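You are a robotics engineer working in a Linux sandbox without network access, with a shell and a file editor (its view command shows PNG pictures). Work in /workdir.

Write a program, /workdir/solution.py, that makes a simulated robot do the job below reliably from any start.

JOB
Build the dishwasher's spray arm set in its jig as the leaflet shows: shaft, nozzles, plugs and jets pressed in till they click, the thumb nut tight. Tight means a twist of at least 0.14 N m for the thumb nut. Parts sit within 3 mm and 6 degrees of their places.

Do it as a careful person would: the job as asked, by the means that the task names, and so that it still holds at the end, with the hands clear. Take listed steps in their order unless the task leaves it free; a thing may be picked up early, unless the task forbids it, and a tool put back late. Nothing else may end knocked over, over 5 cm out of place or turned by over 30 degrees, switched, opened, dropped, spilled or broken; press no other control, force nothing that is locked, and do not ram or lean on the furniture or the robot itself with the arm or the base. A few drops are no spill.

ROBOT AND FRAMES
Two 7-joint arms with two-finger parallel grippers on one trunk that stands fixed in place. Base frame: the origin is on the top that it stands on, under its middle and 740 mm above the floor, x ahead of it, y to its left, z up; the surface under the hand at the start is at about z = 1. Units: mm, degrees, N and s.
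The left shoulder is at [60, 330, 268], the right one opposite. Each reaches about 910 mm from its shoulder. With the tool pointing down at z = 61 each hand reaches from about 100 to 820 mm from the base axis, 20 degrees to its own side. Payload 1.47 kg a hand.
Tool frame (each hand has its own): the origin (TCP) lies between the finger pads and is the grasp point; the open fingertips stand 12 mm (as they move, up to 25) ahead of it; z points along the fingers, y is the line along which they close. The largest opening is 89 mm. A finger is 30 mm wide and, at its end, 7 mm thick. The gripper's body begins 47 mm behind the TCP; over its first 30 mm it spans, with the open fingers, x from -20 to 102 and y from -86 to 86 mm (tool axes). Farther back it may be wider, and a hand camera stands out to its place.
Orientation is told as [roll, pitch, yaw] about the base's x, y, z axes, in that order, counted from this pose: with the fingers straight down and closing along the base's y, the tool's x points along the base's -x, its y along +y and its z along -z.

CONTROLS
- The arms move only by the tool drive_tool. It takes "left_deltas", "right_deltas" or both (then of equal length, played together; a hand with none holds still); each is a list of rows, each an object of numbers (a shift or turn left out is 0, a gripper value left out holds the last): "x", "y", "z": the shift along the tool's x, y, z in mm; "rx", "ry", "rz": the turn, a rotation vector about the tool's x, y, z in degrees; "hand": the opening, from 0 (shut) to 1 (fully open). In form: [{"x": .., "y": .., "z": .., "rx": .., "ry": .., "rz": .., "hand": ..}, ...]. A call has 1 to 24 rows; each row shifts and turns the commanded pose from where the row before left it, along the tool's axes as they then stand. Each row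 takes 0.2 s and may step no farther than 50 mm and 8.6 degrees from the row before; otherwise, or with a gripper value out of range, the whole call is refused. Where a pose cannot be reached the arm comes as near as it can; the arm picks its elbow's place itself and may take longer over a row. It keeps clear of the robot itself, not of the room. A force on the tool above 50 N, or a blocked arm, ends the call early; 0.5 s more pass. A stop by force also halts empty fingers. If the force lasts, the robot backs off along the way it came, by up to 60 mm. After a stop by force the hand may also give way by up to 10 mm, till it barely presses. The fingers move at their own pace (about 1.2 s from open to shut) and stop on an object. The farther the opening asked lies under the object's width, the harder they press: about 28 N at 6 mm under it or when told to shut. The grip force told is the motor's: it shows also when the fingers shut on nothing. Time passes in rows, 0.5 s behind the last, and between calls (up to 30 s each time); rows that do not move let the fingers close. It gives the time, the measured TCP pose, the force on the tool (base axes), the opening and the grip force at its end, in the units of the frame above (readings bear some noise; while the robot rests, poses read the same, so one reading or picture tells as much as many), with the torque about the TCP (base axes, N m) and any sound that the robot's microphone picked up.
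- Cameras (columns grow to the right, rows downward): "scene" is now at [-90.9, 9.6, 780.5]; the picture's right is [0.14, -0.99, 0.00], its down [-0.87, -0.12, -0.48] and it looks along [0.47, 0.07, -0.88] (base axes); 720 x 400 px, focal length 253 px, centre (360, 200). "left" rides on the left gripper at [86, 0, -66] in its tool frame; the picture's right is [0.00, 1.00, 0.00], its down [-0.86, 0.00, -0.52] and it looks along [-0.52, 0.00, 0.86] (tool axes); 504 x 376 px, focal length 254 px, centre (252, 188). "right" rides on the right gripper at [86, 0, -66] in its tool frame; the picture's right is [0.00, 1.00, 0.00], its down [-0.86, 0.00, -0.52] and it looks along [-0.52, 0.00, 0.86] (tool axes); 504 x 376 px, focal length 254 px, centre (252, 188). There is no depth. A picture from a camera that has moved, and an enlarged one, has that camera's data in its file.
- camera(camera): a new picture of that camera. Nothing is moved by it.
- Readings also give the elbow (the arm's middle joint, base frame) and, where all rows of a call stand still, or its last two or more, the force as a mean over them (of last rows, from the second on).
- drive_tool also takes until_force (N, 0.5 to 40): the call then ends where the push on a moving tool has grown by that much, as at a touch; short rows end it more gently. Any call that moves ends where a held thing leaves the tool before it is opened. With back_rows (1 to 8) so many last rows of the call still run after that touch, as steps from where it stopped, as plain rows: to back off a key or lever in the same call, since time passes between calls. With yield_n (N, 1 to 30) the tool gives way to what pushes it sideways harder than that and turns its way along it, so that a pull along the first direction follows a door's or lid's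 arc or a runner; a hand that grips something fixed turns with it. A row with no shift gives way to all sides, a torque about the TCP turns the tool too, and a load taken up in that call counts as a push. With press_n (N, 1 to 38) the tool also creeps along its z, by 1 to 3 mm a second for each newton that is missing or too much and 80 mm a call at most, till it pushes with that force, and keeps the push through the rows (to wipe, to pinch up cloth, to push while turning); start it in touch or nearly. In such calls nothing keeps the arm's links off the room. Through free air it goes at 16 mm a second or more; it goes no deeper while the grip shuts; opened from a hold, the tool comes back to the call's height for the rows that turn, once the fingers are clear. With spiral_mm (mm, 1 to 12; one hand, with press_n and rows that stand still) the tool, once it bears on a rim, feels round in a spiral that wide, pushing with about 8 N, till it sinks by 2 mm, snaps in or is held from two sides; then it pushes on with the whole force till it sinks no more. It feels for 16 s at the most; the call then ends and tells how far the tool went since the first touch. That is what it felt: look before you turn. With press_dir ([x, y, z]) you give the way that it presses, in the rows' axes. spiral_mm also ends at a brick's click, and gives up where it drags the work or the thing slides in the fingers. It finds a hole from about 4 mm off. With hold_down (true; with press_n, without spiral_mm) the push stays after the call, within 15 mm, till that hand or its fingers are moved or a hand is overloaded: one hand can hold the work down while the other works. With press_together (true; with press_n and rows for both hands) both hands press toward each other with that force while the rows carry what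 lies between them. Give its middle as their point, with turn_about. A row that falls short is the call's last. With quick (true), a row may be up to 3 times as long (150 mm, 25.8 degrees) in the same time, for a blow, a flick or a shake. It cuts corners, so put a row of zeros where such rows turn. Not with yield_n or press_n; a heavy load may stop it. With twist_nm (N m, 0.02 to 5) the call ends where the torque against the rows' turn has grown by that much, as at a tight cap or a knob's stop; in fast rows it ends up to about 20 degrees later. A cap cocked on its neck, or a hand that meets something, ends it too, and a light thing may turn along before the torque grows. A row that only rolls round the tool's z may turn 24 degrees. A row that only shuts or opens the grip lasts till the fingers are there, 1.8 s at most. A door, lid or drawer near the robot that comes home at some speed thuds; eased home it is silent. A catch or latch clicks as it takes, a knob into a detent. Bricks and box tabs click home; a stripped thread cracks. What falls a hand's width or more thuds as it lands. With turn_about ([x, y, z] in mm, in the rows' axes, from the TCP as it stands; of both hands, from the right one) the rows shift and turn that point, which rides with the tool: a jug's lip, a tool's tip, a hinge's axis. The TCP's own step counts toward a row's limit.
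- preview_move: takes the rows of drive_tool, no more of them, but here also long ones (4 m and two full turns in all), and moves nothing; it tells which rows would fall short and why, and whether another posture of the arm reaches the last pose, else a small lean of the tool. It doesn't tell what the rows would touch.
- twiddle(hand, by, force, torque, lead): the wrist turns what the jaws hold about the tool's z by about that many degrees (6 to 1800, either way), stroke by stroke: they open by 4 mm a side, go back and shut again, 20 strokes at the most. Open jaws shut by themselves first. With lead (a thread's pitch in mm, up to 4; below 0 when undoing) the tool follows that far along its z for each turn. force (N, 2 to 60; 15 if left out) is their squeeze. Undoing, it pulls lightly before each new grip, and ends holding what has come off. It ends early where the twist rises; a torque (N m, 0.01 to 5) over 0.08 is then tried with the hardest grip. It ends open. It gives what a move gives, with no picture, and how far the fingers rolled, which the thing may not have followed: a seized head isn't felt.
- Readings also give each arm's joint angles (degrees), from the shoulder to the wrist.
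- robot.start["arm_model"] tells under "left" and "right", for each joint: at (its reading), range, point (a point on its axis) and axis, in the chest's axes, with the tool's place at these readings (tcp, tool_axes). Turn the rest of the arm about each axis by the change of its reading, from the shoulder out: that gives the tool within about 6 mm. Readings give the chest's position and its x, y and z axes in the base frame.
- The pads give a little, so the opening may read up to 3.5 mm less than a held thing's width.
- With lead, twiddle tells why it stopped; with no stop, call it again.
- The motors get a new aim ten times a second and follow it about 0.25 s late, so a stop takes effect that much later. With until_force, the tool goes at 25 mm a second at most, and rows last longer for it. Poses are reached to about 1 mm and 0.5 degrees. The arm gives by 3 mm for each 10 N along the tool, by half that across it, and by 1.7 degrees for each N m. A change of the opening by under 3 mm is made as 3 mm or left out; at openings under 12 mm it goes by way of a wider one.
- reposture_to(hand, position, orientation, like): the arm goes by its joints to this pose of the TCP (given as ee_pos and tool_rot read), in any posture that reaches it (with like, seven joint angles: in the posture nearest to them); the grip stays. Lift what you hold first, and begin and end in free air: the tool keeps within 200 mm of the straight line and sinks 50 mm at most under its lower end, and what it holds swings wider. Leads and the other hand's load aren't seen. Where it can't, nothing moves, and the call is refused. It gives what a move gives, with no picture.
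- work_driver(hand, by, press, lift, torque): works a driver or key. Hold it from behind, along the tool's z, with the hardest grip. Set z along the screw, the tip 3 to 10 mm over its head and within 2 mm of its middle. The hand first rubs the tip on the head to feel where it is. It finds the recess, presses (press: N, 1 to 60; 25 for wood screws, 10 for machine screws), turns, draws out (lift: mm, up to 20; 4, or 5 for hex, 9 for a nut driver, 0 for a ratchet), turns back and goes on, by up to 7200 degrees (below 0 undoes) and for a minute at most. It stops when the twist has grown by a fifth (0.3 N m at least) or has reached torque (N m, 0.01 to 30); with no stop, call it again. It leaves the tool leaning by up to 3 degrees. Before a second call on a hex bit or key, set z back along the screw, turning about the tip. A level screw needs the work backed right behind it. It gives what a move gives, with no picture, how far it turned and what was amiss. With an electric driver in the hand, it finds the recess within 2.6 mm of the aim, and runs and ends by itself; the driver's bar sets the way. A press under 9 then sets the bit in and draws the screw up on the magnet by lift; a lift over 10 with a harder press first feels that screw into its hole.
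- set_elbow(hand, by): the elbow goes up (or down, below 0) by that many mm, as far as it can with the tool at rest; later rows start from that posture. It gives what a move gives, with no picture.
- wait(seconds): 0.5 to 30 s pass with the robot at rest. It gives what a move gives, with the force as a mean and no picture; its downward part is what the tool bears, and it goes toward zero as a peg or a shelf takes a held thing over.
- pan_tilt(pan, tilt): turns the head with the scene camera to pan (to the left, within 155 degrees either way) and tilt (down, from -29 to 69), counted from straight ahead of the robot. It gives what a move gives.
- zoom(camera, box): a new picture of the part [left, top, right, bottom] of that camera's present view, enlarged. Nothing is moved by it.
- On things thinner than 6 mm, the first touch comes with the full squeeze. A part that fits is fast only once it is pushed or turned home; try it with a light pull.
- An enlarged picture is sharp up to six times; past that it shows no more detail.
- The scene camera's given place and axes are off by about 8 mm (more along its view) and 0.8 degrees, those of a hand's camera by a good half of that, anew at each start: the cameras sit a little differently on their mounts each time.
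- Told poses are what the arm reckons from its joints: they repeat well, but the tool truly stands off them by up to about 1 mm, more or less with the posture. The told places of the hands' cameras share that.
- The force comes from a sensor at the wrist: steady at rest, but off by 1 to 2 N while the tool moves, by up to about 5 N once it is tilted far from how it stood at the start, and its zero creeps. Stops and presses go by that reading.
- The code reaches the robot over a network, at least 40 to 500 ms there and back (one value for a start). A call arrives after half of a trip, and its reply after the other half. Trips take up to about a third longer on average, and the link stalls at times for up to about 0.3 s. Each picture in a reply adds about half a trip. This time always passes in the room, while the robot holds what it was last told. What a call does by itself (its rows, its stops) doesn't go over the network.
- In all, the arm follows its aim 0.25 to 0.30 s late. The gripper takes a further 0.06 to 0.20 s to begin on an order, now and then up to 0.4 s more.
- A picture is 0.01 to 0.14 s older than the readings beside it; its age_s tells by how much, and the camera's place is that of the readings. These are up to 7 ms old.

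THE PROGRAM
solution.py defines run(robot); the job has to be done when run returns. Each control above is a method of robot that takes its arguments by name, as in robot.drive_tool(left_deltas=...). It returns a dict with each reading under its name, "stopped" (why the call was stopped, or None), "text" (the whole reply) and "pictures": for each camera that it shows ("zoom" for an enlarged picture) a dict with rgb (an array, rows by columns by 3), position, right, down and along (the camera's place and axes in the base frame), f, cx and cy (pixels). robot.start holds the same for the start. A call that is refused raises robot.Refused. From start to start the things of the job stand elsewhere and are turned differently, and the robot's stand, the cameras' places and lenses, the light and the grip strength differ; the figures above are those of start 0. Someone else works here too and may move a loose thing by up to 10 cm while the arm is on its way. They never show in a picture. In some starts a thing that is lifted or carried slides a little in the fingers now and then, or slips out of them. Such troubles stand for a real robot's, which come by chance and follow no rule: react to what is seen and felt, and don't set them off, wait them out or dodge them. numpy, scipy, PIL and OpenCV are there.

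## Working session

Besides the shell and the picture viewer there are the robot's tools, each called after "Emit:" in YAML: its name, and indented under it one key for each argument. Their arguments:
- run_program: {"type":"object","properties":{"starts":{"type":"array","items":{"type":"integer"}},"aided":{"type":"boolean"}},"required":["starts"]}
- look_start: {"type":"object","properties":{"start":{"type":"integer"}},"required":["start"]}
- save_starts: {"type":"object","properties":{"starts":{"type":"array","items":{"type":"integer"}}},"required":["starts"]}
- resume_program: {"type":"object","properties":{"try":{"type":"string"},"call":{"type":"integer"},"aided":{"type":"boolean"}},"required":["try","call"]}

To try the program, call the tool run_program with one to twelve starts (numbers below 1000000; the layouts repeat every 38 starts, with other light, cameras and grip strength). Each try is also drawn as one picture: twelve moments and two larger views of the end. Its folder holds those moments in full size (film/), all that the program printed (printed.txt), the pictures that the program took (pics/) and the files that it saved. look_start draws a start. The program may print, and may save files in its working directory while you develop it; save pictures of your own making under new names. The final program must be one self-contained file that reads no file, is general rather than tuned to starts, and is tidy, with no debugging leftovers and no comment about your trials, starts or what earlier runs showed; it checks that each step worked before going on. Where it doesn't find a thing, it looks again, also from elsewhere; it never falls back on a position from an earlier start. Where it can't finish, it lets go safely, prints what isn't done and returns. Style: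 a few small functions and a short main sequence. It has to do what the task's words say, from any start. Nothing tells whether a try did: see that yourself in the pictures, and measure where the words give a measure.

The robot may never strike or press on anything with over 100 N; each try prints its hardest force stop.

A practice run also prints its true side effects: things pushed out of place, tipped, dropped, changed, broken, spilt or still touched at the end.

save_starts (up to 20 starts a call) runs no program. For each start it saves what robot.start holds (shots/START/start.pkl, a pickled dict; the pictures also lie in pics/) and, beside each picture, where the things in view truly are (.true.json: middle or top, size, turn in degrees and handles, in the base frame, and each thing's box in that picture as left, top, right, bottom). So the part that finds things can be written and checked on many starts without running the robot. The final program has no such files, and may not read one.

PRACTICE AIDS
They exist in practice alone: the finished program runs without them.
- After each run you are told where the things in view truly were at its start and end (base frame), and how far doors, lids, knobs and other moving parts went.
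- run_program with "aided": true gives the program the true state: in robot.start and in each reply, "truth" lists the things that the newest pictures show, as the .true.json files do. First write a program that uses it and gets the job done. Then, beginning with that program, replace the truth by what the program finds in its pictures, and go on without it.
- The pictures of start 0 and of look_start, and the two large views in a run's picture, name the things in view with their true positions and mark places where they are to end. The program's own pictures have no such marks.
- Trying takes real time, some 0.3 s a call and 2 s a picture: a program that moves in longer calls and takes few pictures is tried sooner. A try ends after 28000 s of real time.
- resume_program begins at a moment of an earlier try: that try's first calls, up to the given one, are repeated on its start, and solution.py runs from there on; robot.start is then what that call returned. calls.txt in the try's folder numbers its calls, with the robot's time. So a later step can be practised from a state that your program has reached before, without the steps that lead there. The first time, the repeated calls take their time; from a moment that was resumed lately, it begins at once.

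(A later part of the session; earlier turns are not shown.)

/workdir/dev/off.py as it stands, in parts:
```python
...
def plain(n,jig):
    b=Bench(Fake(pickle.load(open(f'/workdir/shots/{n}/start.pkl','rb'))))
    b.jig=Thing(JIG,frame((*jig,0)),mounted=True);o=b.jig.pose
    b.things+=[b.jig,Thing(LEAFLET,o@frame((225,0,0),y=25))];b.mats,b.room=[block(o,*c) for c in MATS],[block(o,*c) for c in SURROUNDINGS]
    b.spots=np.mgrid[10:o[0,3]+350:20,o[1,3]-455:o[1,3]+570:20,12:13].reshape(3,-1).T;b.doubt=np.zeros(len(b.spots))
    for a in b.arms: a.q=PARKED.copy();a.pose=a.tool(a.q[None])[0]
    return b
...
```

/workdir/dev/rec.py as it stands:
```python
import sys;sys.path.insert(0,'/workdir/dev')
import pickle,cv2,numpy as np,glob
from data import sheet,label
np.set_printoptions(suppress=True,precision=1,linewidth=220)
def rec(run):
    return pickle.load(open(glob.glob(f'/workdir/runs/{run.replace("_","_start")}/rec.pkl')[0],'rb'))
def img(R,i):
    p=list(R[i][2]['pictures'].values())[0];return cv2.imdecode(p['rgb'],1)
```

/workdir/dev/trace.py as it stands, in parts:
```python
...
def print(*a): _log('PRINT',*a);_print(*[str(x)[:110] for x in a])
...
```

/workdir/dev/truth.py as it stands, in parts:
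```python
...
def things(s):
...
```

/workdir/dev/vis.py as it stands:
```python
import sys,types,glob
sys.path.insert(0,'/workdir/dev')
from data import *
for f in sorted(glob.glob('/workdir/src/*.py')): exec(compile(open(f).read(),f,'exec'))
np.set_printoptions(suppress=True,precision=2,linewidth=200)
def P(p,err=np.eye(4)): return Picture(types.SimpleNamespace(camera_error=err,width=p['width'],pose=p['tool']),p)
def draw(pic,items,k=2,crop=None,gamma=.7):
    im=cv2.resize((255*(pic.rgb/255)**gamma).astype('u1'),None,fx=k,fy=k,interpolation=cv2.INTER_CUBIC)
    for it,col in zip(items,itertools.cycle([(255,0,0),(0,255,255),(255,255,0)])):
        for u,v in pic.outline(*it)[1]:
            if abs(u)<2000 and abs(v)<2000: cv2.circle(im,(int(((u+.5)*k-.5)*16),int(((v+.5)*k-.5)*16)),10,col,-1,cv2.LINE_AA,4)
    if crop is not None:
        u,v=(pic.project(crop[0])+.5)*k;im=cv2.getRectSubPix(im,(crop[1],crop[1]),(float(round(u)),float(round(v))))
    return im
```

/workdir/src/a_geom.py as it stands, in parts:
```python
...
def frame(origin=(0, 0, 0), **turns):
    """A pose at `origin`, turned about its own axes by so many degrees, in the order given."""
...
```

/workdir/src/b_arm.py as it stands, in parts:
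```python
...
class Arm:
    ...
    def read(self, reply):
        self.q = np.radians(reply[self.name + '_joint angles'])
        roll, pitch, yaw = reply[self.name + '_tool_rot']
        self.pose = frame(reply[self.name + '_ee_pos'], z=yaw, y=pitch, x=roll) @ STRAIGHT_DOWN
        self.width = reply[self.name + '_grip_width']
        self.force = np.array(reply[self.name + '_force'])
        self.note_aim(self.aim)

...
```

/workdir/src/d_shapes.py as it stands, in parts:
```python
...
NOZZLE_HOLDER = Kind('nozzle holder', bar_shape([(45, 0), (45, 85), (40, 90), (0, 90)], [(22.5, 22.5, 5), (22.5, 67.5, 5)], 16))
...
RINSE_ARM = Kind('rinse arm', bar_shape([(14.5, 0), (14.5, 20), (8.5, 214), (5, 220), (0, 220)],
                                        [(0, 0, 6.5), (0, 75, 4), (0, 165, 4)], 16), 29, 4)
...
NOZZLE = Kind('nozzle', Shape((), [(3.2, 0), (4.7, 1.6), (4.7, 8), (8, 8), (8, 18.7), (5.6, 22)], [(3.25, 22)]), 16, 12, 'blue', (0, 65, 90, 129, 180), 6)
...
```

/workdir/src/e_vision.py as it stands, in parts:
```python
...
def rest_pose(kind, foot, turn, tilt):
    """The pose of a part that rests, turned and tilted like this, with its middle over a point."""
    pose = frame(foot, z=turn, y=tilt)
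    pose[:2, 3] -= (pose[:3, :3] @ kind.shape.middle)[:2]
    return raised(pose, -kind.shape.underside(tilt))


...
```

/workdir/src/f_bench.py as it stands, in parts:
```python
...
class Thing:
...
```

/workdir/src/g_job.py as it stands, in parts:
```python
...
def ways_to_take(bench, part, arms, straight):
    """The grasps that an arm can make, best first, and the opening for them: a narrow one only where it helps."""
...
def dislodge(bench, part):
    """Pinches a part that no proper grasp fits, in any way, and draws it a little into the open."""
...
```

Emit:
run_program:
  starts: [24,9,1,4,5,13,15,22,29,31,32,34]
  aided: true

```text
start 24: the program ran to its end; ended at 2158 s after 1075 calls; force stops 0; side effects: none; picture: runs/029_start24/film.png
truly, at the start (base frame, mm): seal ring middle [320.0, -266.0, 6.0], turned -125.0 degrees; bearing bush middle [625.0, -270.0, 5.0], turned -16.0 degrees; bearing bush middle [486.0, -301.0, 7.0], turned -137.0 degrees; spacer sleeve middle [623.0, -349.0, 12.0], turned -19.0 degrees; wash arm middle [131.0, -61.0, 10.0], turned -88.0 degrees; rinse arm middle [443.0, 15.0, 10.0], turned -89.0 degrees; arm shaft middle [280.0, -168.0, 64.0], turned 86.0 degrees; flush plug middle [274.0, 159.0, 13.0], turned -100.0 degrees; flush plug middle [252.0, 288.0, 13.0], turned 96.0 degrees; wash nozzle middle [539.0, 283.0, 13.0], turned 65.0 degrees; rinse jet middle [426.0, -400.0, 7.0], turned 63.0 degrees; rinse jet middle [555.0, -335.0, 11.0], turned -35.0 degrees; rinse jet middle [570.0, -253.0, 11.0], turned 32.0 degrees; thumb nut middle [384.0, -284.0, 11.0], turned -34.0 degrees; spray arm jig middle [369.0, 30.0, 55.0], turned -90.0 degrees; leaflet middle [646.0, 30.0, 133.0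], turned -90.0 degrees
truly, at the end (base frame, mm): bearing bush middle [370.0, 30.0, 117.0], turned -30.0 degrees; spacer sleeve middle [369.0, 30.0, 84.0], turned -6.0 degrees; wash arm middle [369.0, 31.0, 62.0], turned -90.0 degrees; rinse arm middle [369.0, 31.0, 104.0], turned -90.0 degrees; arm shaft middle [369.0, 30.0, 76.0], turned 90.0 degrees; flush plug middle [369.0, 198.0, 75.0], turned 81.0 degrees; wash nozzle middle [369.0, -14.0, 75.0], turned 15.0 degrees; wash nozzle middle [369.0, 76.0, 75.0], turned 179.0 degrees; thumb nut middle [369.0, 30.0, 132.0], turned -63.0 degrees
Setback: no grasp fits the jet as it lay
Setback: no grasp fits the jet as it lay
Setback: the jet is not where it was seen
Setback: the fingers missed the jet
Setback: no grasp fits the jet as it lay
Setback: the fingers missed the jet
real 4596 cpu 599 calls 1075

start 9: the program ran to its end; ended at 2073 s after 965 calls; force stops 0; side effects: none; picture: runs/029_start9/film.png
truly, at the start (base frame, mm): seal ring middle [510.0, -346.0, 4.0], turned -170.0 degrees; bearing bush middle [391.0, -310.0, 7.0], turned 113.0 degrees; spacer sleeve middle [315.0, -259.0, 14.0], turned -18.0 degrees; wash arm middle [173.0, -16.0, 12.0], turned -91.0 degrees; rinse arm middle [396.0, 63.0, 10.0], turned -89.0 degrees; arm shaft middle [514.0, -229.0, 62.0], turned 142.0 degrees; flush plug middle [466.0, 349.0, 11.0], turned -133.0 degrees; flush plug middle [324.0, 284.0, 13.0], turned -128.0 degrees; wash nozzle middle [94.0, 217.0, 11.0], turned -156.0 degrees; wash nozzle middle [132.0, 249.0, 13.0], turned 143.0 degrees; wash nozzle middle [348.0, 241.0, 13.0], turned -180.0 degrees; wash nozzle middle [219.0, 446.0, 13.0], turned 87.0 degrees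; rinse jet middle [342.0, -107.0, 13.0], turned -155.0 degrees; rinse jet middle [414.0, -182.0, 13.0], turned 23.0 degrees; rinse jet middle [529.0, -292.0, 7.0], turned -7.0 degrees; rinse jet middle [116.0, -71.0, 13.0], turned -77.0 degrees
truly, at the end (base frame, mm): bearing bush middle [270.0, 30.0, 117.0], turned 97.0 degrees; spacer sleeve middle [270.0, 30.0, 84.0], turned -62.0 degrees; wash arm middle [269.0, 30.0, 62.0], turned -90.0 degrees; rinse arm middle [270.0, 30.0, 104.0], turned -90.0 degrees; arm shaft middle [269.0, 30.0, 76.0], turned 179.0 degrees; flush plug middle [269.0, -137.0, 75.0], turned 92.0 degrees; flush plug middle [268.0, 197.0, 75.0], turned -128.0 degrees; wash nozzle middle [268.0, 115.0, 75.0], turned 157.0 degrees; wash nozzle middle [268.0, 75.0, 75.0], turned -172.0 degrees; wash nozzle middle [269.0, -15.0, 75.0], turned -151.0 degrees; rinse jet middle [269.0, -135.0, 115.0], turned -140.0 degrees; rinse jet middle [270.0, 105.0, 115.0], turned 82.0 degrees; rinse jet middle [270.0, 195.0, 115.0], turned 68.0 degrees; rinse jet middle [270.0, -45.0, 115.0], turned -62.0 degrees; thumb nut middle [269.0, 30.0, 132.0], turned 72.0 degrees
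Setback: the fingers missed the plug
real 4524 cpu 491 calls 965

start 1: the program ran to its end; ended at 1030 s after 585 calls; force stops 0; side effects: none; picture: runs/029_start1/film.png
truly, at the start (base frame, mm): seal ring middle [412.0, -45.0, 6.0], turned -88.0 degrees; bearing bush middle [593.0, -80.0, 5.0], turned 72.0 degrees; bearing bush middle [494.0, -72.0, 7.0], turned -78.0 degrees; spacer sleeve middle [556.0, -227.0, 12.0], turned -26.0 degrees; wash arm middle [215.0, 260.0, 12.0], turned -71.0 degrees; rinse arm middle [455.0, 209.0, 10.0], turned -92.0 degrees; arm shaft middle [106.0, -102.0, 62.0], turned 121.0 degrees; flush plug middle [511.0, 486.0, 13.0], turned 68.0 degrees; flush plug middle [542.0, 591.0, 13.0], turned -157.0 degrees; wash nozzle middle [425.0, 476.0, 13.0], turned -172.0 degrees; wash nozzle middle [441.0, 676.0, 11.0], turned 137.0 degrees; wash nozzle middle [503.0, 427.0, 13.0], turned -2.0 degrees; rinse jet middle [494.0, -200.0, 11.0], turned 77.0 degrees; rinse jet middle [315.0, -94.0, 13.0], turned -39.0 degrees; rinse jet middle [579.0, -166.0, 11.0], turned -23.0 degrees; rinse jet middle [226.0, -55.0, 13.0], turned 68.0 degrees
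truly, at the end (base frame, mm): bearing bush middle [593.0, -80.0, 5.0], turned 72.0 degrees; spacer sleeve middle [556.0, -227.0, 12.0], turned -26.0 degrees; wash arm middle [368.0, 229.0, 62.0], turned -90.0 degrees; rinse arm middle [455.0, 209.0, 10.0], turned -92.0 degrees; arm shaft middle [369.0, 230.0, 76.0], turned 180.0 degrees; flush plug middle [369.0, 62.0, 75.0], turned -6.0 degrees; flush plug middle [368.0, 396.0, 75.0], turned -128.0 degrees; wash nozzle middle [510.0, -85.0, 10.0], turned 120.0 degrees; wash nozzle middle [368.0, 314.0, 75.0], turned -31.0 degrees; wash nozzle middle [369.0, 185.0, 75.0], turned 173.0 degrees; wash nozzle middle [441.0, 676.0, 11.0], turned 137.0 degrees; wash nozzle middle [368.0, 274.0, 75.0], turned -32.0 degrees; wash nozzle middle [369.0, 144.0, 75.0], turned 151.0 degrees; rinse jet middle [494.0, -200.0, 11.0], turned 77.0 degrees; rinse jet middle [315.0, -94.0, 13.0], turned -39.0 degrees; rinse jet middle [226.0, -55.0, 13.0], turned 68.0 degrees
Not done: the nozzle and the parts after it are not mounted
real 2401 cpu 300 calls 585

start 4: the program ran to its end; ended at 1474 s after 761 calls; force stops 0; side effects: none; picture: runs/029_start4/film.png
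truly, at the start (base frame, mm): seal ring middle [238.0, -69.0, 6.0], turned 110.0 degrees; bearing bush middle [441.0, -197.0, 7.0], turned 51.0 degrees; spacer sleeve middle [568.0, -135.0, 12.0], turned 80.0 degrees; wash arm middle [240.0, 172.0, 12.0], turned -97.0 degrees; rinse arm middle [508.0, 75.0, 10.0], turned -87.0 degrees; arm shaft middle [655.0, -154.0, 62.0], turned -163.0 degrees; flush plug middle [378.0, 519.0, 13.0], turned 170.0 degrees; flush plug middle [627.0, 422.0, 11.0], turned 72.0 degrees; wash nozzle middle [438.0, 366.0, 13.0], turned -105.0 degrees; wash nozzle middle [454.0, 263.0, 13.0], turned 129.0 degrees; wash nozzle middle [505.0, 468.0, 13.0], turned 4.0 degrees; wash nozzle middle [471.0, 583.0, 11.0], turned -148.0 degrees; rinse jet middle [539.0, -207.0, 13.0], turned 4.0 degrees; thumb nut middle [124.0, -195.0, 9.0], turned 70.0 degrees; nozzle holder middle [379.0, 450.0, 10.0], turned -90.0 degrees; leaflet middle [646.0, 130.0, 133.0], turned -90.0 degrees
truly, at the end (base frame, mm): bearing bush middle [369.0, 130.0, 117.0], turned -16.0 degrees; spacer sleeve middle [369.0, 130.0, 84.0], turned 139.0 degrees; wash arm middle [368.0, 130.0, 62.0], turned -90.0 degrees; rinse arm middle [369.0, 129.0, 104.0], turned -90.0 degrees; arm shaft middle [369.0, 130.0, 76.0], turned -91.0 degrees; flush plug middle [369.0, -37.0, 75.0], turned 139.0 degrees; wash nozzle middle [368.0, 175.0, 75.0], turned -164.0 degrees; wash nozzle middle [368.0, 215.0, 75.0], turned -127.0 degrees; wash nozzle middle [369.0, 5.0, 75.0], turned 179.0 degrees; wash nozzle middle [368.0, 255.0, 75.0], turned -178.0 degrees; rinse jet middle [369.0, -36.0, 115.0], turned 122.0 degrees; rinse jet middle [368.0, 204.0, 115.0], turned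 -25.0 degrees; thumb nut middle [369.0, 130.0, 132.0], turned 41.0 degrees
Setback: the nozzle slipped out of the fingers
Setback: the nozzle is not in its seat
Setback: the nozzle is not where it was seen
Setback: the nozzle is not where it was seen
Setback: the bush slipped out of the fingers
Setback: no arm reaches there
real 3394 cpu 302 calls 761

start 5: the program did not end by itself; ended at 759 s after 422 calls; force stops 0; side effects: none; picture: runs/029_start5/film.png
truly, at the start (base frame, mm): seal ring middle [549.0, -376.0, 5.0], turned -56.0 degrees; bearing bush middle [456.0, -270.0, 7.0], turned 6.0 degrees; wash arm middle [214.0, 24.0, 12.0], turned 78.0 degrees; rinse arm middle [471.0, 31.0, 10.0], turned -91.0 degrees; arm shaft middle [387.0, -269.0, 64.0], turned -55.0 degrees; flush plug middle [558.0, 436.0, 11.0], turned 108.0 degrees; flush plug middle [316.0, 443.0, 13.0], turned 173.0 degrees; wash nozzle middle [559.0, 323.0, 11.0], turned -99.0 degrees; wash nozzle middle [579.0, 287.0, 11.0], turned -31.0 degrees; wash nozzle middle [390.0, 429.0, 13.0], turned 7.0 degrees; rinse jet middle [604.0, -245.0, 11.0], turned 9.0 degrees; rinse jet middle [523.0, -423.0, 13.0], turned -151.0 degrees; rinse jet middle [301.0, -245.0, 13.0], turned 115.0 degrees; thumb nut middle [480.0, -223.0, 11.0], turned 72.0 degrees; spray arm jig middle [369.0, 30.0, 55.0], turned -90.0 degrees; leaflet middle [648.0, 41.0, 133.0], turned -92.0 degrees
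truly, at the end (base frame, mm): wash arm middle [369.0, 30.0, 62.0], turned 90.0 degrees; rinse arm middle [471.0, 31.0, 10.0], turned -91.0 degrees; flush plug middle [368.0, 197.0, 75.0], turned 48.0 degrees; wash nozzle middle [568.0, 270.0, 8.0], turned -27.0 degrees; nozzle holder middle [379.0, 350.0, 10.0], turned -90.0 degrees; leaflet middle [648.0, 41.0, 133.0], turned -92.0 degrees; spray arm jig middle [369.0, 30.0, 55.0], turned -90.0 degrees
Setback: no arm reaches there
Setback: the nozzle is not where it was seen
Setback: the fingers missed the nozzle

start 13: the program ran to its end; ended at 1485 s after 779 calls; force stops 0; side effects: none; picture: runs/029_start13/film.png
truly, at the start (base frame, mm): seal ring middle [120.0, -187.0, 4.0], turned 14.0 degrees; bearing bush middle [416.0, -406.0, 7.0], turned 74.0 degrees; bearing bush middle [275.0, -284.0, 7.0], turned -77.0 degrees; spacer sleeve middle [108.0, -70.0, 12.0], turned 80.0 degrees; wash arm middle [227.0, 50.0, 12.0], turned -88.0 degrees; rinse arm middle [401.0, -4.0, 10.0], turned -88.0 degrees; arm shaft middle [229.0, -231.0, 64.0], turned 178.0 degrees; flush plug middle [201.0, 281.0, 13.0], turned -145.0 degrees; flush plug middle [562.0, 343.0, 11.0], turned -83.0 degrees; wash nozzle middle [474.0, 470.0, 11.0], turned -145.0 degrees; wash nozzle middle [511.0, 345.0, 8.0], turned 89.0 degrees; wash nozzle middle [480.0, 292.0, 13.0], turned 126.0 degrees; wash nozzle middle [442.0, 275.0, 13.0], turned 20.0 degrees; wash nozzle middle [560.0, 427.0, 11.0], turned 135.0 degrees; wash nozzle middle [148.0, 333.0, 11.0], turned -144.0 degrees; rinse jet middle [340.0, -255.0, 13.0], turned -126.0 degrees
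truly, at the end (base frame, mm): bearing bush middle [320.0, 30.0, 117.0], turned -110.0 degrees; spacer sleeve middle [319.0, 30.0, 84.0], turned 154.0 degrees; wash arm middle [319.0, 29.0, 62.0], turned -90.0 degrees; rinse arm middle [320.0, 29.0, 104.0], turned -90.0 degrees; arm shaft middle [319.0, 30.0, 76.0], turned -179.0 degrees; flush plug middle [319.0, -138.0, 75.0], turned 126.0 degrees; flush plug middle [318.0, 196.0, 75.0], turned -143.0 degrees; wash nozzle middle [318.0, 74.0, 75.0], turned 65.0 degrees; wash nozzle middle [318.0, 114.0, 75.0], turned 76.0 degrees; wash nozzle middle [318.0, 154.0, 75.0], turned -99.0 degrees; rinse jet middle [320.0, -46.0, 115.0], turned -126.0 degrees; rinse jet middle [320.0, -136.0, 115.0], turned 1.0 degrees; rinse jet middle [320.0, 194.0, 115.0], turned -6.0 degrees; rinse jet middle [320.0, 104.0, 115.0], turned -103.0 degrees; thumb nut middle [319.0, 30.0, 132.0], turned -56.0 degrees
Setback: the fingers missed the nozzle
Setback: the bush slipped out of the fingers
Setback: the bush is not in its seat
Setback: no grasp fits the bush as it lay
real 3429 cpu 292 calls 779

start 15: the program ran to its end; ended at 1983 s after 912 calls; force stops 0; side effects: none; picture: runs/029_start15/film.png
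truly, at the start (base frame, mm): seal ring middle [525.0, -183.0, 6.0], turned -170.0 degrees; bearing bush middle [267.0, -162.0, 7.0], turned 77.0 degrees; spacer sleeve middle [236.0, -85.0, 14.0], turned -167.0 degrees; wash arm middle [221.0, 141.0, 12.0], turned 71.0 degrees; rinse arm middle [466.0, 39.0, 10.0], turned -91.0 degrees; arm shaft middle [473.0, -244.0, 64.0], turned -25.0 degrees; flush plug middle [344.0, 334.0, 13.0], turned 177.0 degrees; flush plug middle [533.0, 526.0, 11.0], turned 85.0 degrees; wash nozzle middle [514.0, 250.0, 13.0], turned 5.0 degrees; wash nozzle middle [529.0, 436.0, 13.0], turned -83.0 degrees; wash nozzle middle [525.0, 284.0, 13.0], turned -13.0 degrees; wash nozzle middle [400.0, 491.0, 10.0], turned 180.0 degrees; wash nozzle middle [457.0, 337.0, 13.0], turned -33.0 degrees; rinse jet middle [422.0, -233.0, 13.0], turned -140.0 degrees; rinse jet middle [585.0, -185.0, 11.0], turned 13.0 degrees; rinse jet middle [591.0, -226.0, 11.0], turned -167.0 degrees
truly, at the end (base frame, mm): bearing bush middle [106.0, -261.0, 5.0], turned 100.0 degrees; wash arm middle [369.0, 79.0, 62.0], turned 90.0 degrees; rinse arm middle [369.0, 81.0, 104.0], turned -90.0 degrees; arm shaft middle [369.0, 80.0, 76.0], turned -90.0 degrees; thumb nut middle [369.0, -186.0, 11.0], turned 110.0 degrees
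Setback: no arm reaches there
Setback: no arm reaches there
Setback: no arm reaches there
Setback: no arm reaches there
Setback: no arm reaches there
Setback: no arm reaches there
Setback: no arm reaches there
Setback: no arm reaches there
Setback: no arm reaches there
Setback: no arm reaches there
Setback: no arm reaches there
Setback: no arm reaches there
Setback: no arm reaches there
Setback: no arm reaches there
Setback: no arm reaches there
Setback: no arm reaches there
Not done: the bush and the parts after it are not mounted
real 4160 cpu 690 calls 912

start 22: the program ran to its end; ended at 1503 s after 745 calls; force stops 0; side effects: none; picture: runs/029_start22/film.png
truly, at the start (base frame, mm): spacer sleeve middle [619.0, -328.0, 12.0], turned -88.0 degrees; wash arm middle [264.0, -43.0, 12.0], turned -89.0 degrees; rinse arm middle [487.0, -68.0, 10.0], turned -88.0 degrees; arm shaft middle [477.0, -352.0, 64.0], turned 116.0 degrees; flush plug middle [522.0, 237.0, 13.0], turned 125.0 degrees; wash nozzle middle [437.0, 64.0, 13.0], turned 38.0 degrees; wash nozzle middle [424.0, 341.0, 13.0], turned 7.0 degrees; rinse jet middle [602.0, -385.0, 11.0], turned 8.0 degrees; rinse jet middle [404.0, -352.0, 13.0], turned 63.0 degrees; rinse jet middle [436.0, -265.0, 13.0], turned -100.0 degrees; thumb nut middle [89.0, -226.0, 9.0], turned 65.0 degrees; jet holder middle [379.0, -462.0, 10.0], turned -90.0 degrees; spray arm jig middle [370.0, -70.0, 55.0], turned -90.0 degrees; leaflet middle [644.0, -78.0, 133.0], turned -91.0 degrees; nozzle holder middle [379.0, 250.0, 10.0], turned -90.0 degrees; cross divider middle [499.0, -667.0, 30.0], turned -90.0 degrees
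truly, at the end (base frame, mm): bearing bush middle [370.0, -70.0, 117.0], turned 159.0 degrees; spacer sleeve middle [369.0, -70.0, 84.0], turned -12.0 degrees; wash arm middle [369.0, -69.0, 62.0], turned -90.0 degrees; rinse arm middle [369.0, -71.0, 104.0], turned -90.0 degrees; arm shaft middle [369.0, -70.0, 76.0], turned 180.0 degrees; wash nozzle middle [369.0, -154.0, 75.0], turned 53.0 degrees; wash nozzle middle [368.0, 16.0, 75.0], turned 127.0 degrees; wash nozzle middle [368.0, -24.0, 75.0], turned -34.0 degrees; wash nozzle middle [369.0, -114.0, 75.0], turned -22.0 degrees; wash nozzle middle [369.0, -194.0, 75.0], turned 56.0 degrees; wash nozzle middle [368.0, 56.0, 75.0], turned -22.0 degrees; rinse jet middle [369.0, -146.0, 115.0], turned -69.0 degrees; thumb nut middle [369.0, -70.0, 132.0], turned -14.0 degrees
Setback: the fingers missed the seal ring
real 3494 cpu 299 calls 745

start 29: the program ran to its end; ended at 1256 s after 664 calls; force stops 0; side effects: none; picture: runs/029_start29/film.png
truly, at the start (base frame, mm): seal ring middle [554.0, -273.0, 4.0], turned -71.0 degrees; bearing bush middle [192.0, -291.0, 7.0], turned 55.0 degrees; bearing bush middle [270.0, -244.0, 7.0], turned -29.0 degrees; spacer sleeve middle [467.0, -111.0, 14.0], turned 158.0 degrees; wash arm middle [144.0, -8.0, 12.0], turned 109.0 degrees; rinse arm middle [405.0, 79.0, 10.0], turned -89.0 degrees; arm shaft middle [268.0, -182.0, 64.0], turned -19.0 degrees; flush plug middle [444.0, 417.0, 13.0], turned 37.0 degrees; wash nozzle middle [442.0, 494.0, 13.0], turned -59.0 degrees; wash nozzle middle [213.0, 217.0, 13.0], turned -133.0 degrees; wash nozzle middle [115.0, 236.0, 11.0], turned -78.0 degrees; wash nozzle middle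 [465.0, 144.0, 13.0], turned 13.0 degrees; wash nozzle middle [257.0, 203.0, 13.0], turned 77.0 degrees; rinse jet middle [416.0, -374.0, 13.0], turned -55.0 degrees; rinse jet middle [336.0, -213.0, 13.0], turned -96.0 degrees; rinse jet middle [521.0, -353.0, 11.0], turned -68.0 degrees
truly, at the end (base frame, mm): bearing bush middle [320.0, 80.0, 117.0], turned 161.0 degrees; spacer sleeve middle [319.0, 81.0, 84.0], turned 153.0 degrees; wash arm middle [320.0, 80.0, 62.0], turned 90.0 degrees; rinse arm middle [320.0, 80.0, 104.0], turned -90.0 degrees; arm shaft middle [319.0, 80.0, 76.0], turned -1.0 degrees; flush plug middle [318.0, -87.0, 75.0], turned -24.0 degrees; flush plug middle [321.0, 247.0, 75.0], turned 57.0 degrees; wash nozzle middle [318.0, -45.0, 75.0], turned 50.0 degrees; wash nozzle middle [320.0, 125.0, 75.0], turned -3.0 degrees; wash nozzle middle [319.0, 35.0, 75.0], turned 17.0 degrees; rinse jet middle [320.0, 5.0, 115.0], turned -96.0 degrees; rinse jet middle [320.0, -85.0, 115.0], turned 72.0 degrees; thumb nut middle [319.0, 80.0, 132.0], turned 45.0 degrees
real 2934 cpu 217 calls 664

start 31: the program ran to its end; ended at 1440 s after 659 calls; force stops 0; side effects: none; picture: runs/029_start31/film.png
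truly, at the start (base frame, mm): seal ring middle [434.0, -203.0, 6.0], turned 44.0 degrees; bearing bush middle [484.0, -384.0, 7.0], turned 50.0 degrees; bearing bush middle [145.0, -46.0, 5.0], turned -148.0 degrees; spacer sleeve middle [198.0, -130.0, 12.0], turned 109.0 degrees; wash arm middle [261.0, 80.0, 12.0], turned -90.0 degrees; rinse arm middle [459.0, 108.0, 10.0], turned -90.0 degrees; arm shaft middle [188.0, -229.0, 62.0], turned 153.0 degrees; flush plug middle [521.0, 107.0, 13.0], turned -120.0 degrees; flush plug middle [487.0, 495.0, 13.0], turned 140.0 degrees; wash nozzle middle [315.0, 516.0, 11.0], turned -9.0 degrees; wash nozzle middle [426.0, 517.0, 11.0], turned -88.0 degrees; rinse jet middle [331.0, -180.0, 13.0], turned -70.0 degrees; rinse jet middle [260.0, -338.0, 13.0], turned 122.0 degrees; thumb nut middle [508.0, -263.0, 11.0], turned -103.0 degrees; nozzle holder middle [379.0, 400.0, 10.0], turned -90.0 degrees; spray arm jig middle [369.0, 80.0, 55.0], turned -90.0 degrees
truly, at the end (base frame, mm): bearing bush middle [369.0, 80.0, 117.0], turned 35.0 degrees; spacer sleeve middle [369.0, 80.0, 84.0], turned 170.0 degrees; wash arm middle [368.0, 80.0, 62.0], turned -90.0 degrees; rinse arm middle [369.0, 81.0, 104.0], turned -90.0 degrees; arm shaft middle [369.0, 80.0, 76.0], turned -180.0 degrees; flush plug middle [369.0, -87.0, 75.0], turned -119.0 degrees; flush plug middle [368.0, 247.0, 75.0], turned 126.0 degrees; wash nozzle middle [369.0, -45.0, 75.0], turned -175.0 degrees; wash nozzle middle [368.0, 125.0, 75.0], turned -24.0 degrees; rinse jet middle [369.0, -84.0, 115.0], turned -94.0 degrees; rinse jet middle [368.0, 246.0, 115.0], turned -55.0 degrees; rinse jet middle [368.0, 156.0, 115.0], turned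 -118.0 degrees; thumb nut middle [369.0, 80.0, 132.0], turned -73.0 degrees
Setback: no arm reaches there
real 3360 cpu 241 calls 659

start 32: the program ran to its end; ended at 1509 s after 708 calls; force stops 0; side effects: none; picture: runs/029_start32/film.png
truly, at the start (base frame, mm): seal ring middle [622.0, -43.0, 4.0], turned 172.0 degrees; bearing bush middle [203.0, 285.0, 6.0], turned 129.0 degrees; bearing bush middle [248.0, 6.0, 7.0], turned 84.0 degrees; spacer sleeve middle [151.0, 157.0, 12.0], turned 73.0 degrees; wash arm middle [261.0, 230.0, 12.0], turned -90.0 degrees; rinse arm middle [460.0, 205.0, 10.0], turned -93.0 degrees; arm shaft middle [128.0, 103.0, 62.0], turned -103.0 degrees; flush plug middle [591.0, 541.0, 11.0], turned -174.0 degrees; flush plug middle [297.0, 631.0, 13.0], turned 19.0 degrees; wash nozzle middle [150.0, 409.0, 11.0], turned 60.0 degrees; wash nozzle middle [376.0, 641.0, 13.0], turned -142.0 degrees; wash nozzle middle [147.0, 570.0, 11.0], turned 6.0 degrees; wash nozzle middle [244.0, 537.0, 13.0], turned 160.0 degrees; wash nozzle middle [220.0, 489.0, 13.0], turned 66.0 degrees; rinse jet middle [347.0, -57.0, 13.0], turned 9.0 degrees; rinse jet middle [509.0, -56.0, 13.0], turned -2.0 degrees
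truly, at the end (base frame, mm): bearing bush middle [369.0, 229.0, 117.0], turned 55.0 degrees; spacer sleeve middle [369.0, 229.0, 84.0], turned 162.0 degrees; wash arm middle [369.0, 229.0, 62.0], turned -90.0 degrees; rinse arm middle [369.0, 229.0, 104.0], turned -90.0 degrees; arm shaft middle [369.0, 230.0, 76.0], turned -91.0 degrees; flush plug middle [369.0, 396.0, 75.0], turned 140.0 degrees; flush plug middle [369.0, 62.0, 75.0], turned 154.0 degrees; wash nozzle middle [369.0, 354.0, 75.0], turned 118.0 degrees; wash nozzle middle [369.0, 314.0, 75.0], turned 115.0 degrees; rinse jet middle [369.0, 154.0, 115.0], turned 69.0 degrees; rinse jet middle [369.0, 64.0, 115.0], turned 28.0 degrees; rinse jet middle [368.0, 394.0, 115.0], turned -145.0 degrees; rinse jet middle [368.0, 304.0, 115.0], turned 138.0 degrees; thumb nut middle [369.0, 230.0, 132.0], turned -47.0 degrees
Setback: the plug is not where it was seen
Setback: the nozzle is not where it was seen
Setback: the nozzle is not where it was seen
Setback: the nozzle is not where it was seen
Setback: the nozzle is not where it was seen
Setback: no arm reaches there
Setback: no grasp fits the nozzle as it lay
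real 3400 cpu 259 calls 708

start 34: the program ran to its end; ended at 1312 s after 708 calls; force stops 0; side effects: none; picture: runs/029_start34/film.png
truly, at the start (base frame, mm): seal ring middle [290.0, -350.0, 6.0], turned 46.0 degrees; bearing bush middle [492.0, -398.0, 7.0], turned 81.0 degrees; bearing bush middle [258.0, -417.0, 7.0], turned 57.0 degrees; wash arm middle [278.0, -23.0, 12.0], turned -88.0 degrees; rinse arm middle [477.0, -140.0, 10.0], turned -95.0 degrees; arm shaft middle [185.0, -288.0, 62.0], turned -108.0 degrees; flush plug middle [494.0, 175.0, 13.0], turned -150.0 degrees; flush plug middle [447.0, 147.0, 13.0], turned -72.0 degrees; wash nozzle middle [510.0, 340.0, 13.0], turned 59.0 degrees; wash nozzle middle [379.0, 395.0, 11.0], turned -74.0 degrees; rinse jet middle [361.0, -395.0, 13.0], turned -169.0 degrees; thumb nut middle [557.0, -461.0, 9.0], turned 87.0 degrees; jet holder middle [380.0, -462.0, 10.0], turned -90.0 degrees; spray arm jig middle [370.0, -70.0, 55.0], turned -90.0 degrees; nozzle holder middle [379.0, 250.0, 10.0], turned -90.0 degrees; leaflet middle [646.0, -66.0, 133.0], turned -91.0 degrees
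truly, at the end (base frame, mm): bearing bush middle [370.0, -70.0, 117.0], turned 75.0 degrees; spacer sleeve middle [369.0, -70.0, 84.0], turned -161.0 degrees; wash arm middle [369.0, -70.0, 62.0], turned -90.0 degrees; rinse arm middle [369.0, -69.0, 104.0], turned -90.0 degrees; arm shaft middle [369.0, -70.0, 76.0], turned -90.0 degrees; flush plug middle [369.0, -237.0, 75.0], turned -162.0 degrees; wash nozzle middle [368.0, -25.0, 75.0], turned 76.0 degrees; thumb nut middle [369.0, -70.0, 132.0], turned 133.0 degrees
Setback: the fingers missed the bush
Setback: the nozzle is not where it was seen
Setback: no arm reaches there
real 3148 cpu 274 calls 708
```

```bash
cd /workdir && ls runs/029_start5 && cat runs/029_start5/printed.txt && tail -8 runs/029_start5/calls.txt | cut -c1-300; echo ------; tail -75 runs/029_start1/log.txt | grep -v "drive\|wait" | cut -c1-220
```

```text
calls.txt
film
film.png
pics
printed.txt
solution.py
Setback: no arm reaches there
Setback: the nozzle is not where it was seen
Setback: the fingers missed the nozzle
415 748.4 s drive_tool
416 750.6 s reposture_to
417 752.3 s reposture_to
418 752.4 s camera
419 753.4 s zoom
420 757.8 s reposture_to
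421 759.1 s reposture_to
422 759.3 s zoom
------
 448  759.0   PUTDOWN left nozzle 90
 457  778.2   refresh left True nozzle[510 -86  10]t90 [ 0.1 -0.3  0.1]
 461  784.8   PUTDOWN left nozzle 90
 470  803.3   refresh left True nozzle[510 -85  10]t90 [-0.   0.2 -0.1]
 474  811.4   PUTDOWN left nozzle 90
 483  829.4   refresh left True nozzle[510 -85  10]t90 [-0.2 -0.2 -0.1]
 487  836.0   PUTDOWN left nozzle 90
 496  854.7   refresh left True nozzle[510 -86  10]t90 [-0.1 -0.3 -0. ]
 500  861.4   PUTDOWN left nozzle 90
 509  879.8   refresh left True nozzle[511 -86  10]t90 [-0.  -0.4  0.4]
 513  886.4   PUTDOWN left nozzle 90
 522  905.1   refresh left True nozzle[511 -86  10]t90 [ 0.1 -0.3  0.3]
 526  911.8   PUTDOWN left nozzle 90
 535  930.1   refresh left True nozzle[510 -86  10]t90 [ 0.7 -0.4  0.7]
 539  936.7   PUTDOWN left nozzle 90
 548  954.8   refresh left True nozzle[510 -85  10]t90 [ 0.3 -0.3  0.1]
 552  961.4   PUTDOWN left nozzle 90
 561  979.1   refresh left True nozzle[510 -85  10]t90 [0.5 0.1 0.2]
 565  985.6   PUTDOWN left nozzle 90
 574 1004.4   refresh left True nozzle[510 -85  10]t90 [-0.6  0.   0.1]
 578 1011.8 PRINT Not done: the nozzle and the parts after it are not mounted
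 578 1011.8   PUTDOWN left nozzle 90
```

```bash
cd /workdir && awk '/MOUNT bush \(0.0, 0.0, 98/{f=1} f' runs/029_start15/log.txt | head -40 | cut -c1-220; for s in 4 31 32 34; do echo == $s; grep -B6 "no arm reaches" runs/029_start$s/log.txt | cut -c1-200; done
```

```text
 639 1248.3 MOUNT bush (0.0, 0.0, 98.0)
 641 1258.4       drive l  [212.  329.9 459.5] [  -0.2  -30.1 -179.7] F [ 0.5 -0.3 -0.5] w 88.8 0 
 644 1262.0   refresh left True bush[ 106 -261    5]t1 [-0.2 -0.7  0. ]
 644 1262.0   DISLODGE bush[ 106 -261    5]t1
 644 1262.0 PRINT Setback: no arm reaches there
 647 1279.2       drive r  [ 212.1 -330.3  459.6] [  0.1 -29.9 179.9] F [-0.3  0.3 -0.3] w 88.8 0 
 660 1283.0 scan right [ 169. -234.  238.] pics 12 bush[ 106 -261    5]t0
 664 1319.0   refresh left True bush[ 106 -261    5]t1 [-0.1  0.6  0. ]
 664 1319.0   DISLODGE bush[ 106 -261    5]t1
 664 1319.0 PRINT Setback: no arm reaches there
 684 1338.3 scan right [ 130. -195.  238.] pics 17 bush[ 106 -261    5]t0
 687 1380.5   refresh right True bush[ 106 -261    5]t0 [-0.   0.1  0. ]
 687 1380.5   DISLODGE bush[ 106 -261    5]t0
 687 1380.5 PRINT Setback: no arm reaches there
 706 1396.4 scan right [ 130. -195.  238.] pics 17 bush[ 107 -261    5]t0
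 710 1440.3   refresh left True bush[ 105 -261    5]t1 [-1.3 -0.   0. ]
 710 1440.3   DISLODGE bush[ 105 -261    5]t1
 710 1440.3 PRINT Setback: no arm reaches there
 726 1459.7 scan right [ 110. -200.  239.] pics 12 bush[ 106 -261    5]t0 nozzle[ 234 -432   11]t65
 729 1490.4   refresh right True bush[ 106 -262    5]t1 [-0.4 -0.3  0. ]
 729 1490.4   DISLODGE bush[ 106 -262    5]t1
 729 1490.4 PRINT Setback: no arm reaches there
 736 1502.2 scan right [ 130. -149.  227.] pics 6 bush[ 106 -261    5]t1
 740 1523.4   refresh left True bush[ 106 -260    5]t0 [0.7 1.2 0. ]
 740 1523.4   DISLODGE bush[ 106 -260    5]t0
 740 1523.4 PRINT Setback: no arm reaches there
 760 1540.1 scan right [ 142. -214.  240.] pics 17 bush[ 106 -261    5]t0
 762 1578.5   refresh right True bush[ 106 -261    5]t1 [ 0.3 -0.4  0. ]
 762 1578.5   DISLODGE bush[ 106 -261    5]t1
 762 1578.5 PRINT Setback: no arm reaches there
 776 1593.8 scan right [ 169. -234.  238.] pics 12 bush[ 106 -262    5]t0
 780 1628.1   refresh left True bush[ 105 -260    5]t1 [-0.9  1.7  0. ]
 780 1628.1   DISLODGE bush[ 105 -260    5]t1
 780 1628.1 PRINT Setback: no arm reaches there
 790 1645.4 scan right [ 130. -149.  226.] pics 7 bush[ 105 -261    5]t1
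 794 1667.2   refresh left True bush[ 106 -261    5]t1 [0.5 0.7 0. ]
 794 1667.2   DISLODGE bush[ 106 -261    5]t1
 794 1667.2 PRINT Setback: no arm reaches there
 810 1681.9 scan right [ 173. -160.  226.] pics 13 bush[ 106 -261    5]t0
 812 1713.0   refresh right True bush[ 105 -261    5]t1 [-0.4 -0.4  0. ]
== 4
 719 1245.0   is_in True 0.83 [-0.3  0.1 -0.3] r[-0.4 -0.1  0. ]
 719 1245.0 MOUNT thumb nut (0.0, 0.0, 108.0)
 720 1247.9       drive r  [396.  175.3 248.8] [   0.1   -9.1 -120.1] F [ 0.3 -0.3  0.5] w 43.5 0 
 724 1254.0   refresh right True thumb nut[ 125 -194    9]t1 [ 2.2 -1.3  0. ]
 726 1257.9       drive r {'until_force': 8} [ 124.7 -193.8   30.3] [   0.2    0.3 -150. ] F [ 0.  -0.1  0.5] w 43.5 0 
 727 1259.2       drive r  [ 124.8 -194.3   30.2] [   0.2    0.7 -150. ] F [0.1 0.5 0.6] w 29.6 28 
 728 1260.6 PRINT Setback: no arm reaches there
== 31
  93  229.0 scan right [ 84. -96. 239.] pics 6
  93  229.0 MOUNT shaft (0.0, 0.0, 14.0)
  94  240.7       drive r  [ 84.  -96.6 238.3] [ 0.2 30.8 30.1] F [-0.4 -0.7  0.2] w 25.5 0 
  99  248.5   refresh right True shaft[ 189 -229   15]t0 [1.1 0.5 0. ]
 101  253.8       drive r {'until_force': 8} [ 188.7 -229.1  104.4] [ -0.1  -0.4 152.8] F [-0.2 -0.1  0. ] w 25.5 0 
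 102  255.5       drive r  [ 188.7 -229.1  104.5] [ -0.1  -0.4 152.8] F [-0.2  0.2  0. ] w 11.9 27 
 103  257.2 PRINT Setback: no arm reaches there
== 32
 422  820.5   refresh right False nozzle[ 232 -390   11]t65 [0. 0. 0.]
 422  820.5 PRINT Setback: the nozzle is not where it was seen
 424  823.9   refresh right False nozzle[ 232 -403   11]t65 [0. 0. 0.]
 424  823.9 PRINT Setback: the nozzle is not where it was seen
 427  829.0   refresh right True nozzle[ 235 -434   10]t90 [ 2.9  0.4 -0.5]
 427  829.0   DISLODGE nozzle[ 235 -434   10]t90
 427  829.0 PRINT Setback: no arm reaches there
== 34
 595  987.6       drive r  [368.4   3.9 141. ] [   0.3    1.4 -120.2] F [ 0.  -0.1  0.3] w 22.3 0 
 596  988.8 MOUNT jet (0.0, 165.0, 8.0)
 597  990.9       drive r  [366.8   2.9 200.8] [   0.3    1.4 -120.2] F [0.  0.1 0.4] w 27.6 0 
 601  996.2   refresh right True jet[ 175 -182   10]t0 [0.6 1.1 0. ]
 603 1000.0       drive r {'until_force': 8} [ 175.9 -182.1   36.7] [ -0.2  -0.2 179.9] F [ 0.1 -0.2  0.8] w 27.6 0 
 604 1001.3       drive r  [ 176.  -182.1   36.6] [ -0.2  -0.2 179.9] F [ 0.  -0.2  0.7] w 13.6 26 
 605 1002.7 PRINT Setback: no arm reaches there
```

```bash
cd /workdir && ls runs/029_start5/pics | tail -8; cat runs/029_start5/pics/$(ls runs/029_start5/pics | grep json | tail -1) | head -c 900; echo; free -m; cat /sys/fs/cgroup/memory.max /sys/fs/cgroup/memory.peak /sys/fs/cgroup/memory.events 2>/dev/null; dmesg 2>/dev/null | tail -5; sed -n 385,422p runs/029_start5/calls.txt | tr '\n' ';'
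```

```text
457_zoom.json
457_zoom.png
467_left.json
467_left.png
468_zoom.json
468_zoom.png
471_zoom.json
471_zoom.png
{"position": [453.4, 337.5, 197.1], "right": [0.5011, 0.8654, -0.0013], "down": [0.7061, -0.4081, 0.5786], "along": [0.5002, -0.2909, -0.8156], "f": 996.8, "cx": 254.7, "cy": 189.4, "age_s": 0.12}
               total        used        free      shared  buff/cache   available
Mem:            3984         321        3706          13         162        3663
Swap:              0           0           0
385 698.2 s wait;386 698.4 s zoom;387 698.7 s zoom;388 699.9 s drive_tool;389 700.9 s drive_tool;390 705.2 s drive_tool;391 706.5 s drive_tool;392 708.3 s drive_tool;393 709.8 s drive_tool;394 710.7 s drive_tool;395 712.0 s drive_tool;396 713.4 s drive_tool;397 714.7 s drive_tool;398 716.0 s drive_tool;399 717.3 s drive_tool;400 718.7 s drive_tool;401 720.0 s drive_tool;402 723.4 s drive_tool;403 726.2 s reposture_to;404 726.4 s zoom;405 730.7 s reposture_to;406 732.0 s drive_tool;407 734.4 s reposture_to;408 735.6 s wait;409 735.8 s zoom;410 737.3 s drive_tool;411 740.8 s drive_tool;412 742.4 s drive_tool;413 743.9 s drive_tool;414 745.8 s drive_tool;415 748.4 s drive_tool;416 750.6 s reposture_to;417 752.3 s reposture_to;418 752.4 s camera;419 753.4 s zoom;420 757.8 s reposture_to;421 759.1 s reposture_to;422 759.3 s zoom;
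```

```bash
cd /workdir && cat > /tmp/t2.py <<'EOF'
exec(open('/workdir/dev/off.py').read())
import resource
b=plain(5,(369,30))
b.things+= [Thing(RINSE_ARM,frame((471,31,2))),Thing(NOZZLE_HOLDER,frame((379,350,2),z=90))]
part=Thing(NOZZLE,rest_pose(NOZZLE,(568,270,0),-27,90));b.things.append(part)
print(resource.getrusage(0).ru_maxrss/1e3)
t=time.time();r,w=ways_to_take(b,part,b.arms,False);print(len(r),w,time.time()-t,resource.getrusage(0).ru_maxrss/1e3)
def begin(ranked,width): print(len(ranked));raise Failed
b.begin=begin
t=time.time()
try: dislodge(b,part)
except Failed: print(time.time()-t,resource.getrusage(0).ru_maxrss/1e3)
EOF
python3 /tmp/t2.py; python3 - <<'EOF'
import cv2,glob,numpy as np
fs=sorted(glob.glob('/workdir/runs/029_start5/pics/*.png'))[-6:]
print(fs)
ims=[cv2.resize(cv2.imread(f),(504,376)) for f in fs]
cv2.imwrite('/tmp/m.png',np.vstack([np.hstack(ims[:3]),np.hstack(ims[3:])]))
EOF
```

```text
86.932
71 30 0.42930102348327637 120.308
3042
6.57199239730835 865.48
['/workdir/runs/029_start5/pics/434_zoom.png', '/workdir/runs/029_start5/pics/452_zoom.png', '/workdir/runs/029_start5/pics/457_zoom.png', '/workdir/runs/029_start5/pics/467_left.png', '/workdir/runs/029_start5/pics/468_zoom.png', '/workdir/runs/029_start5/pics/471_zoom.png']
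```

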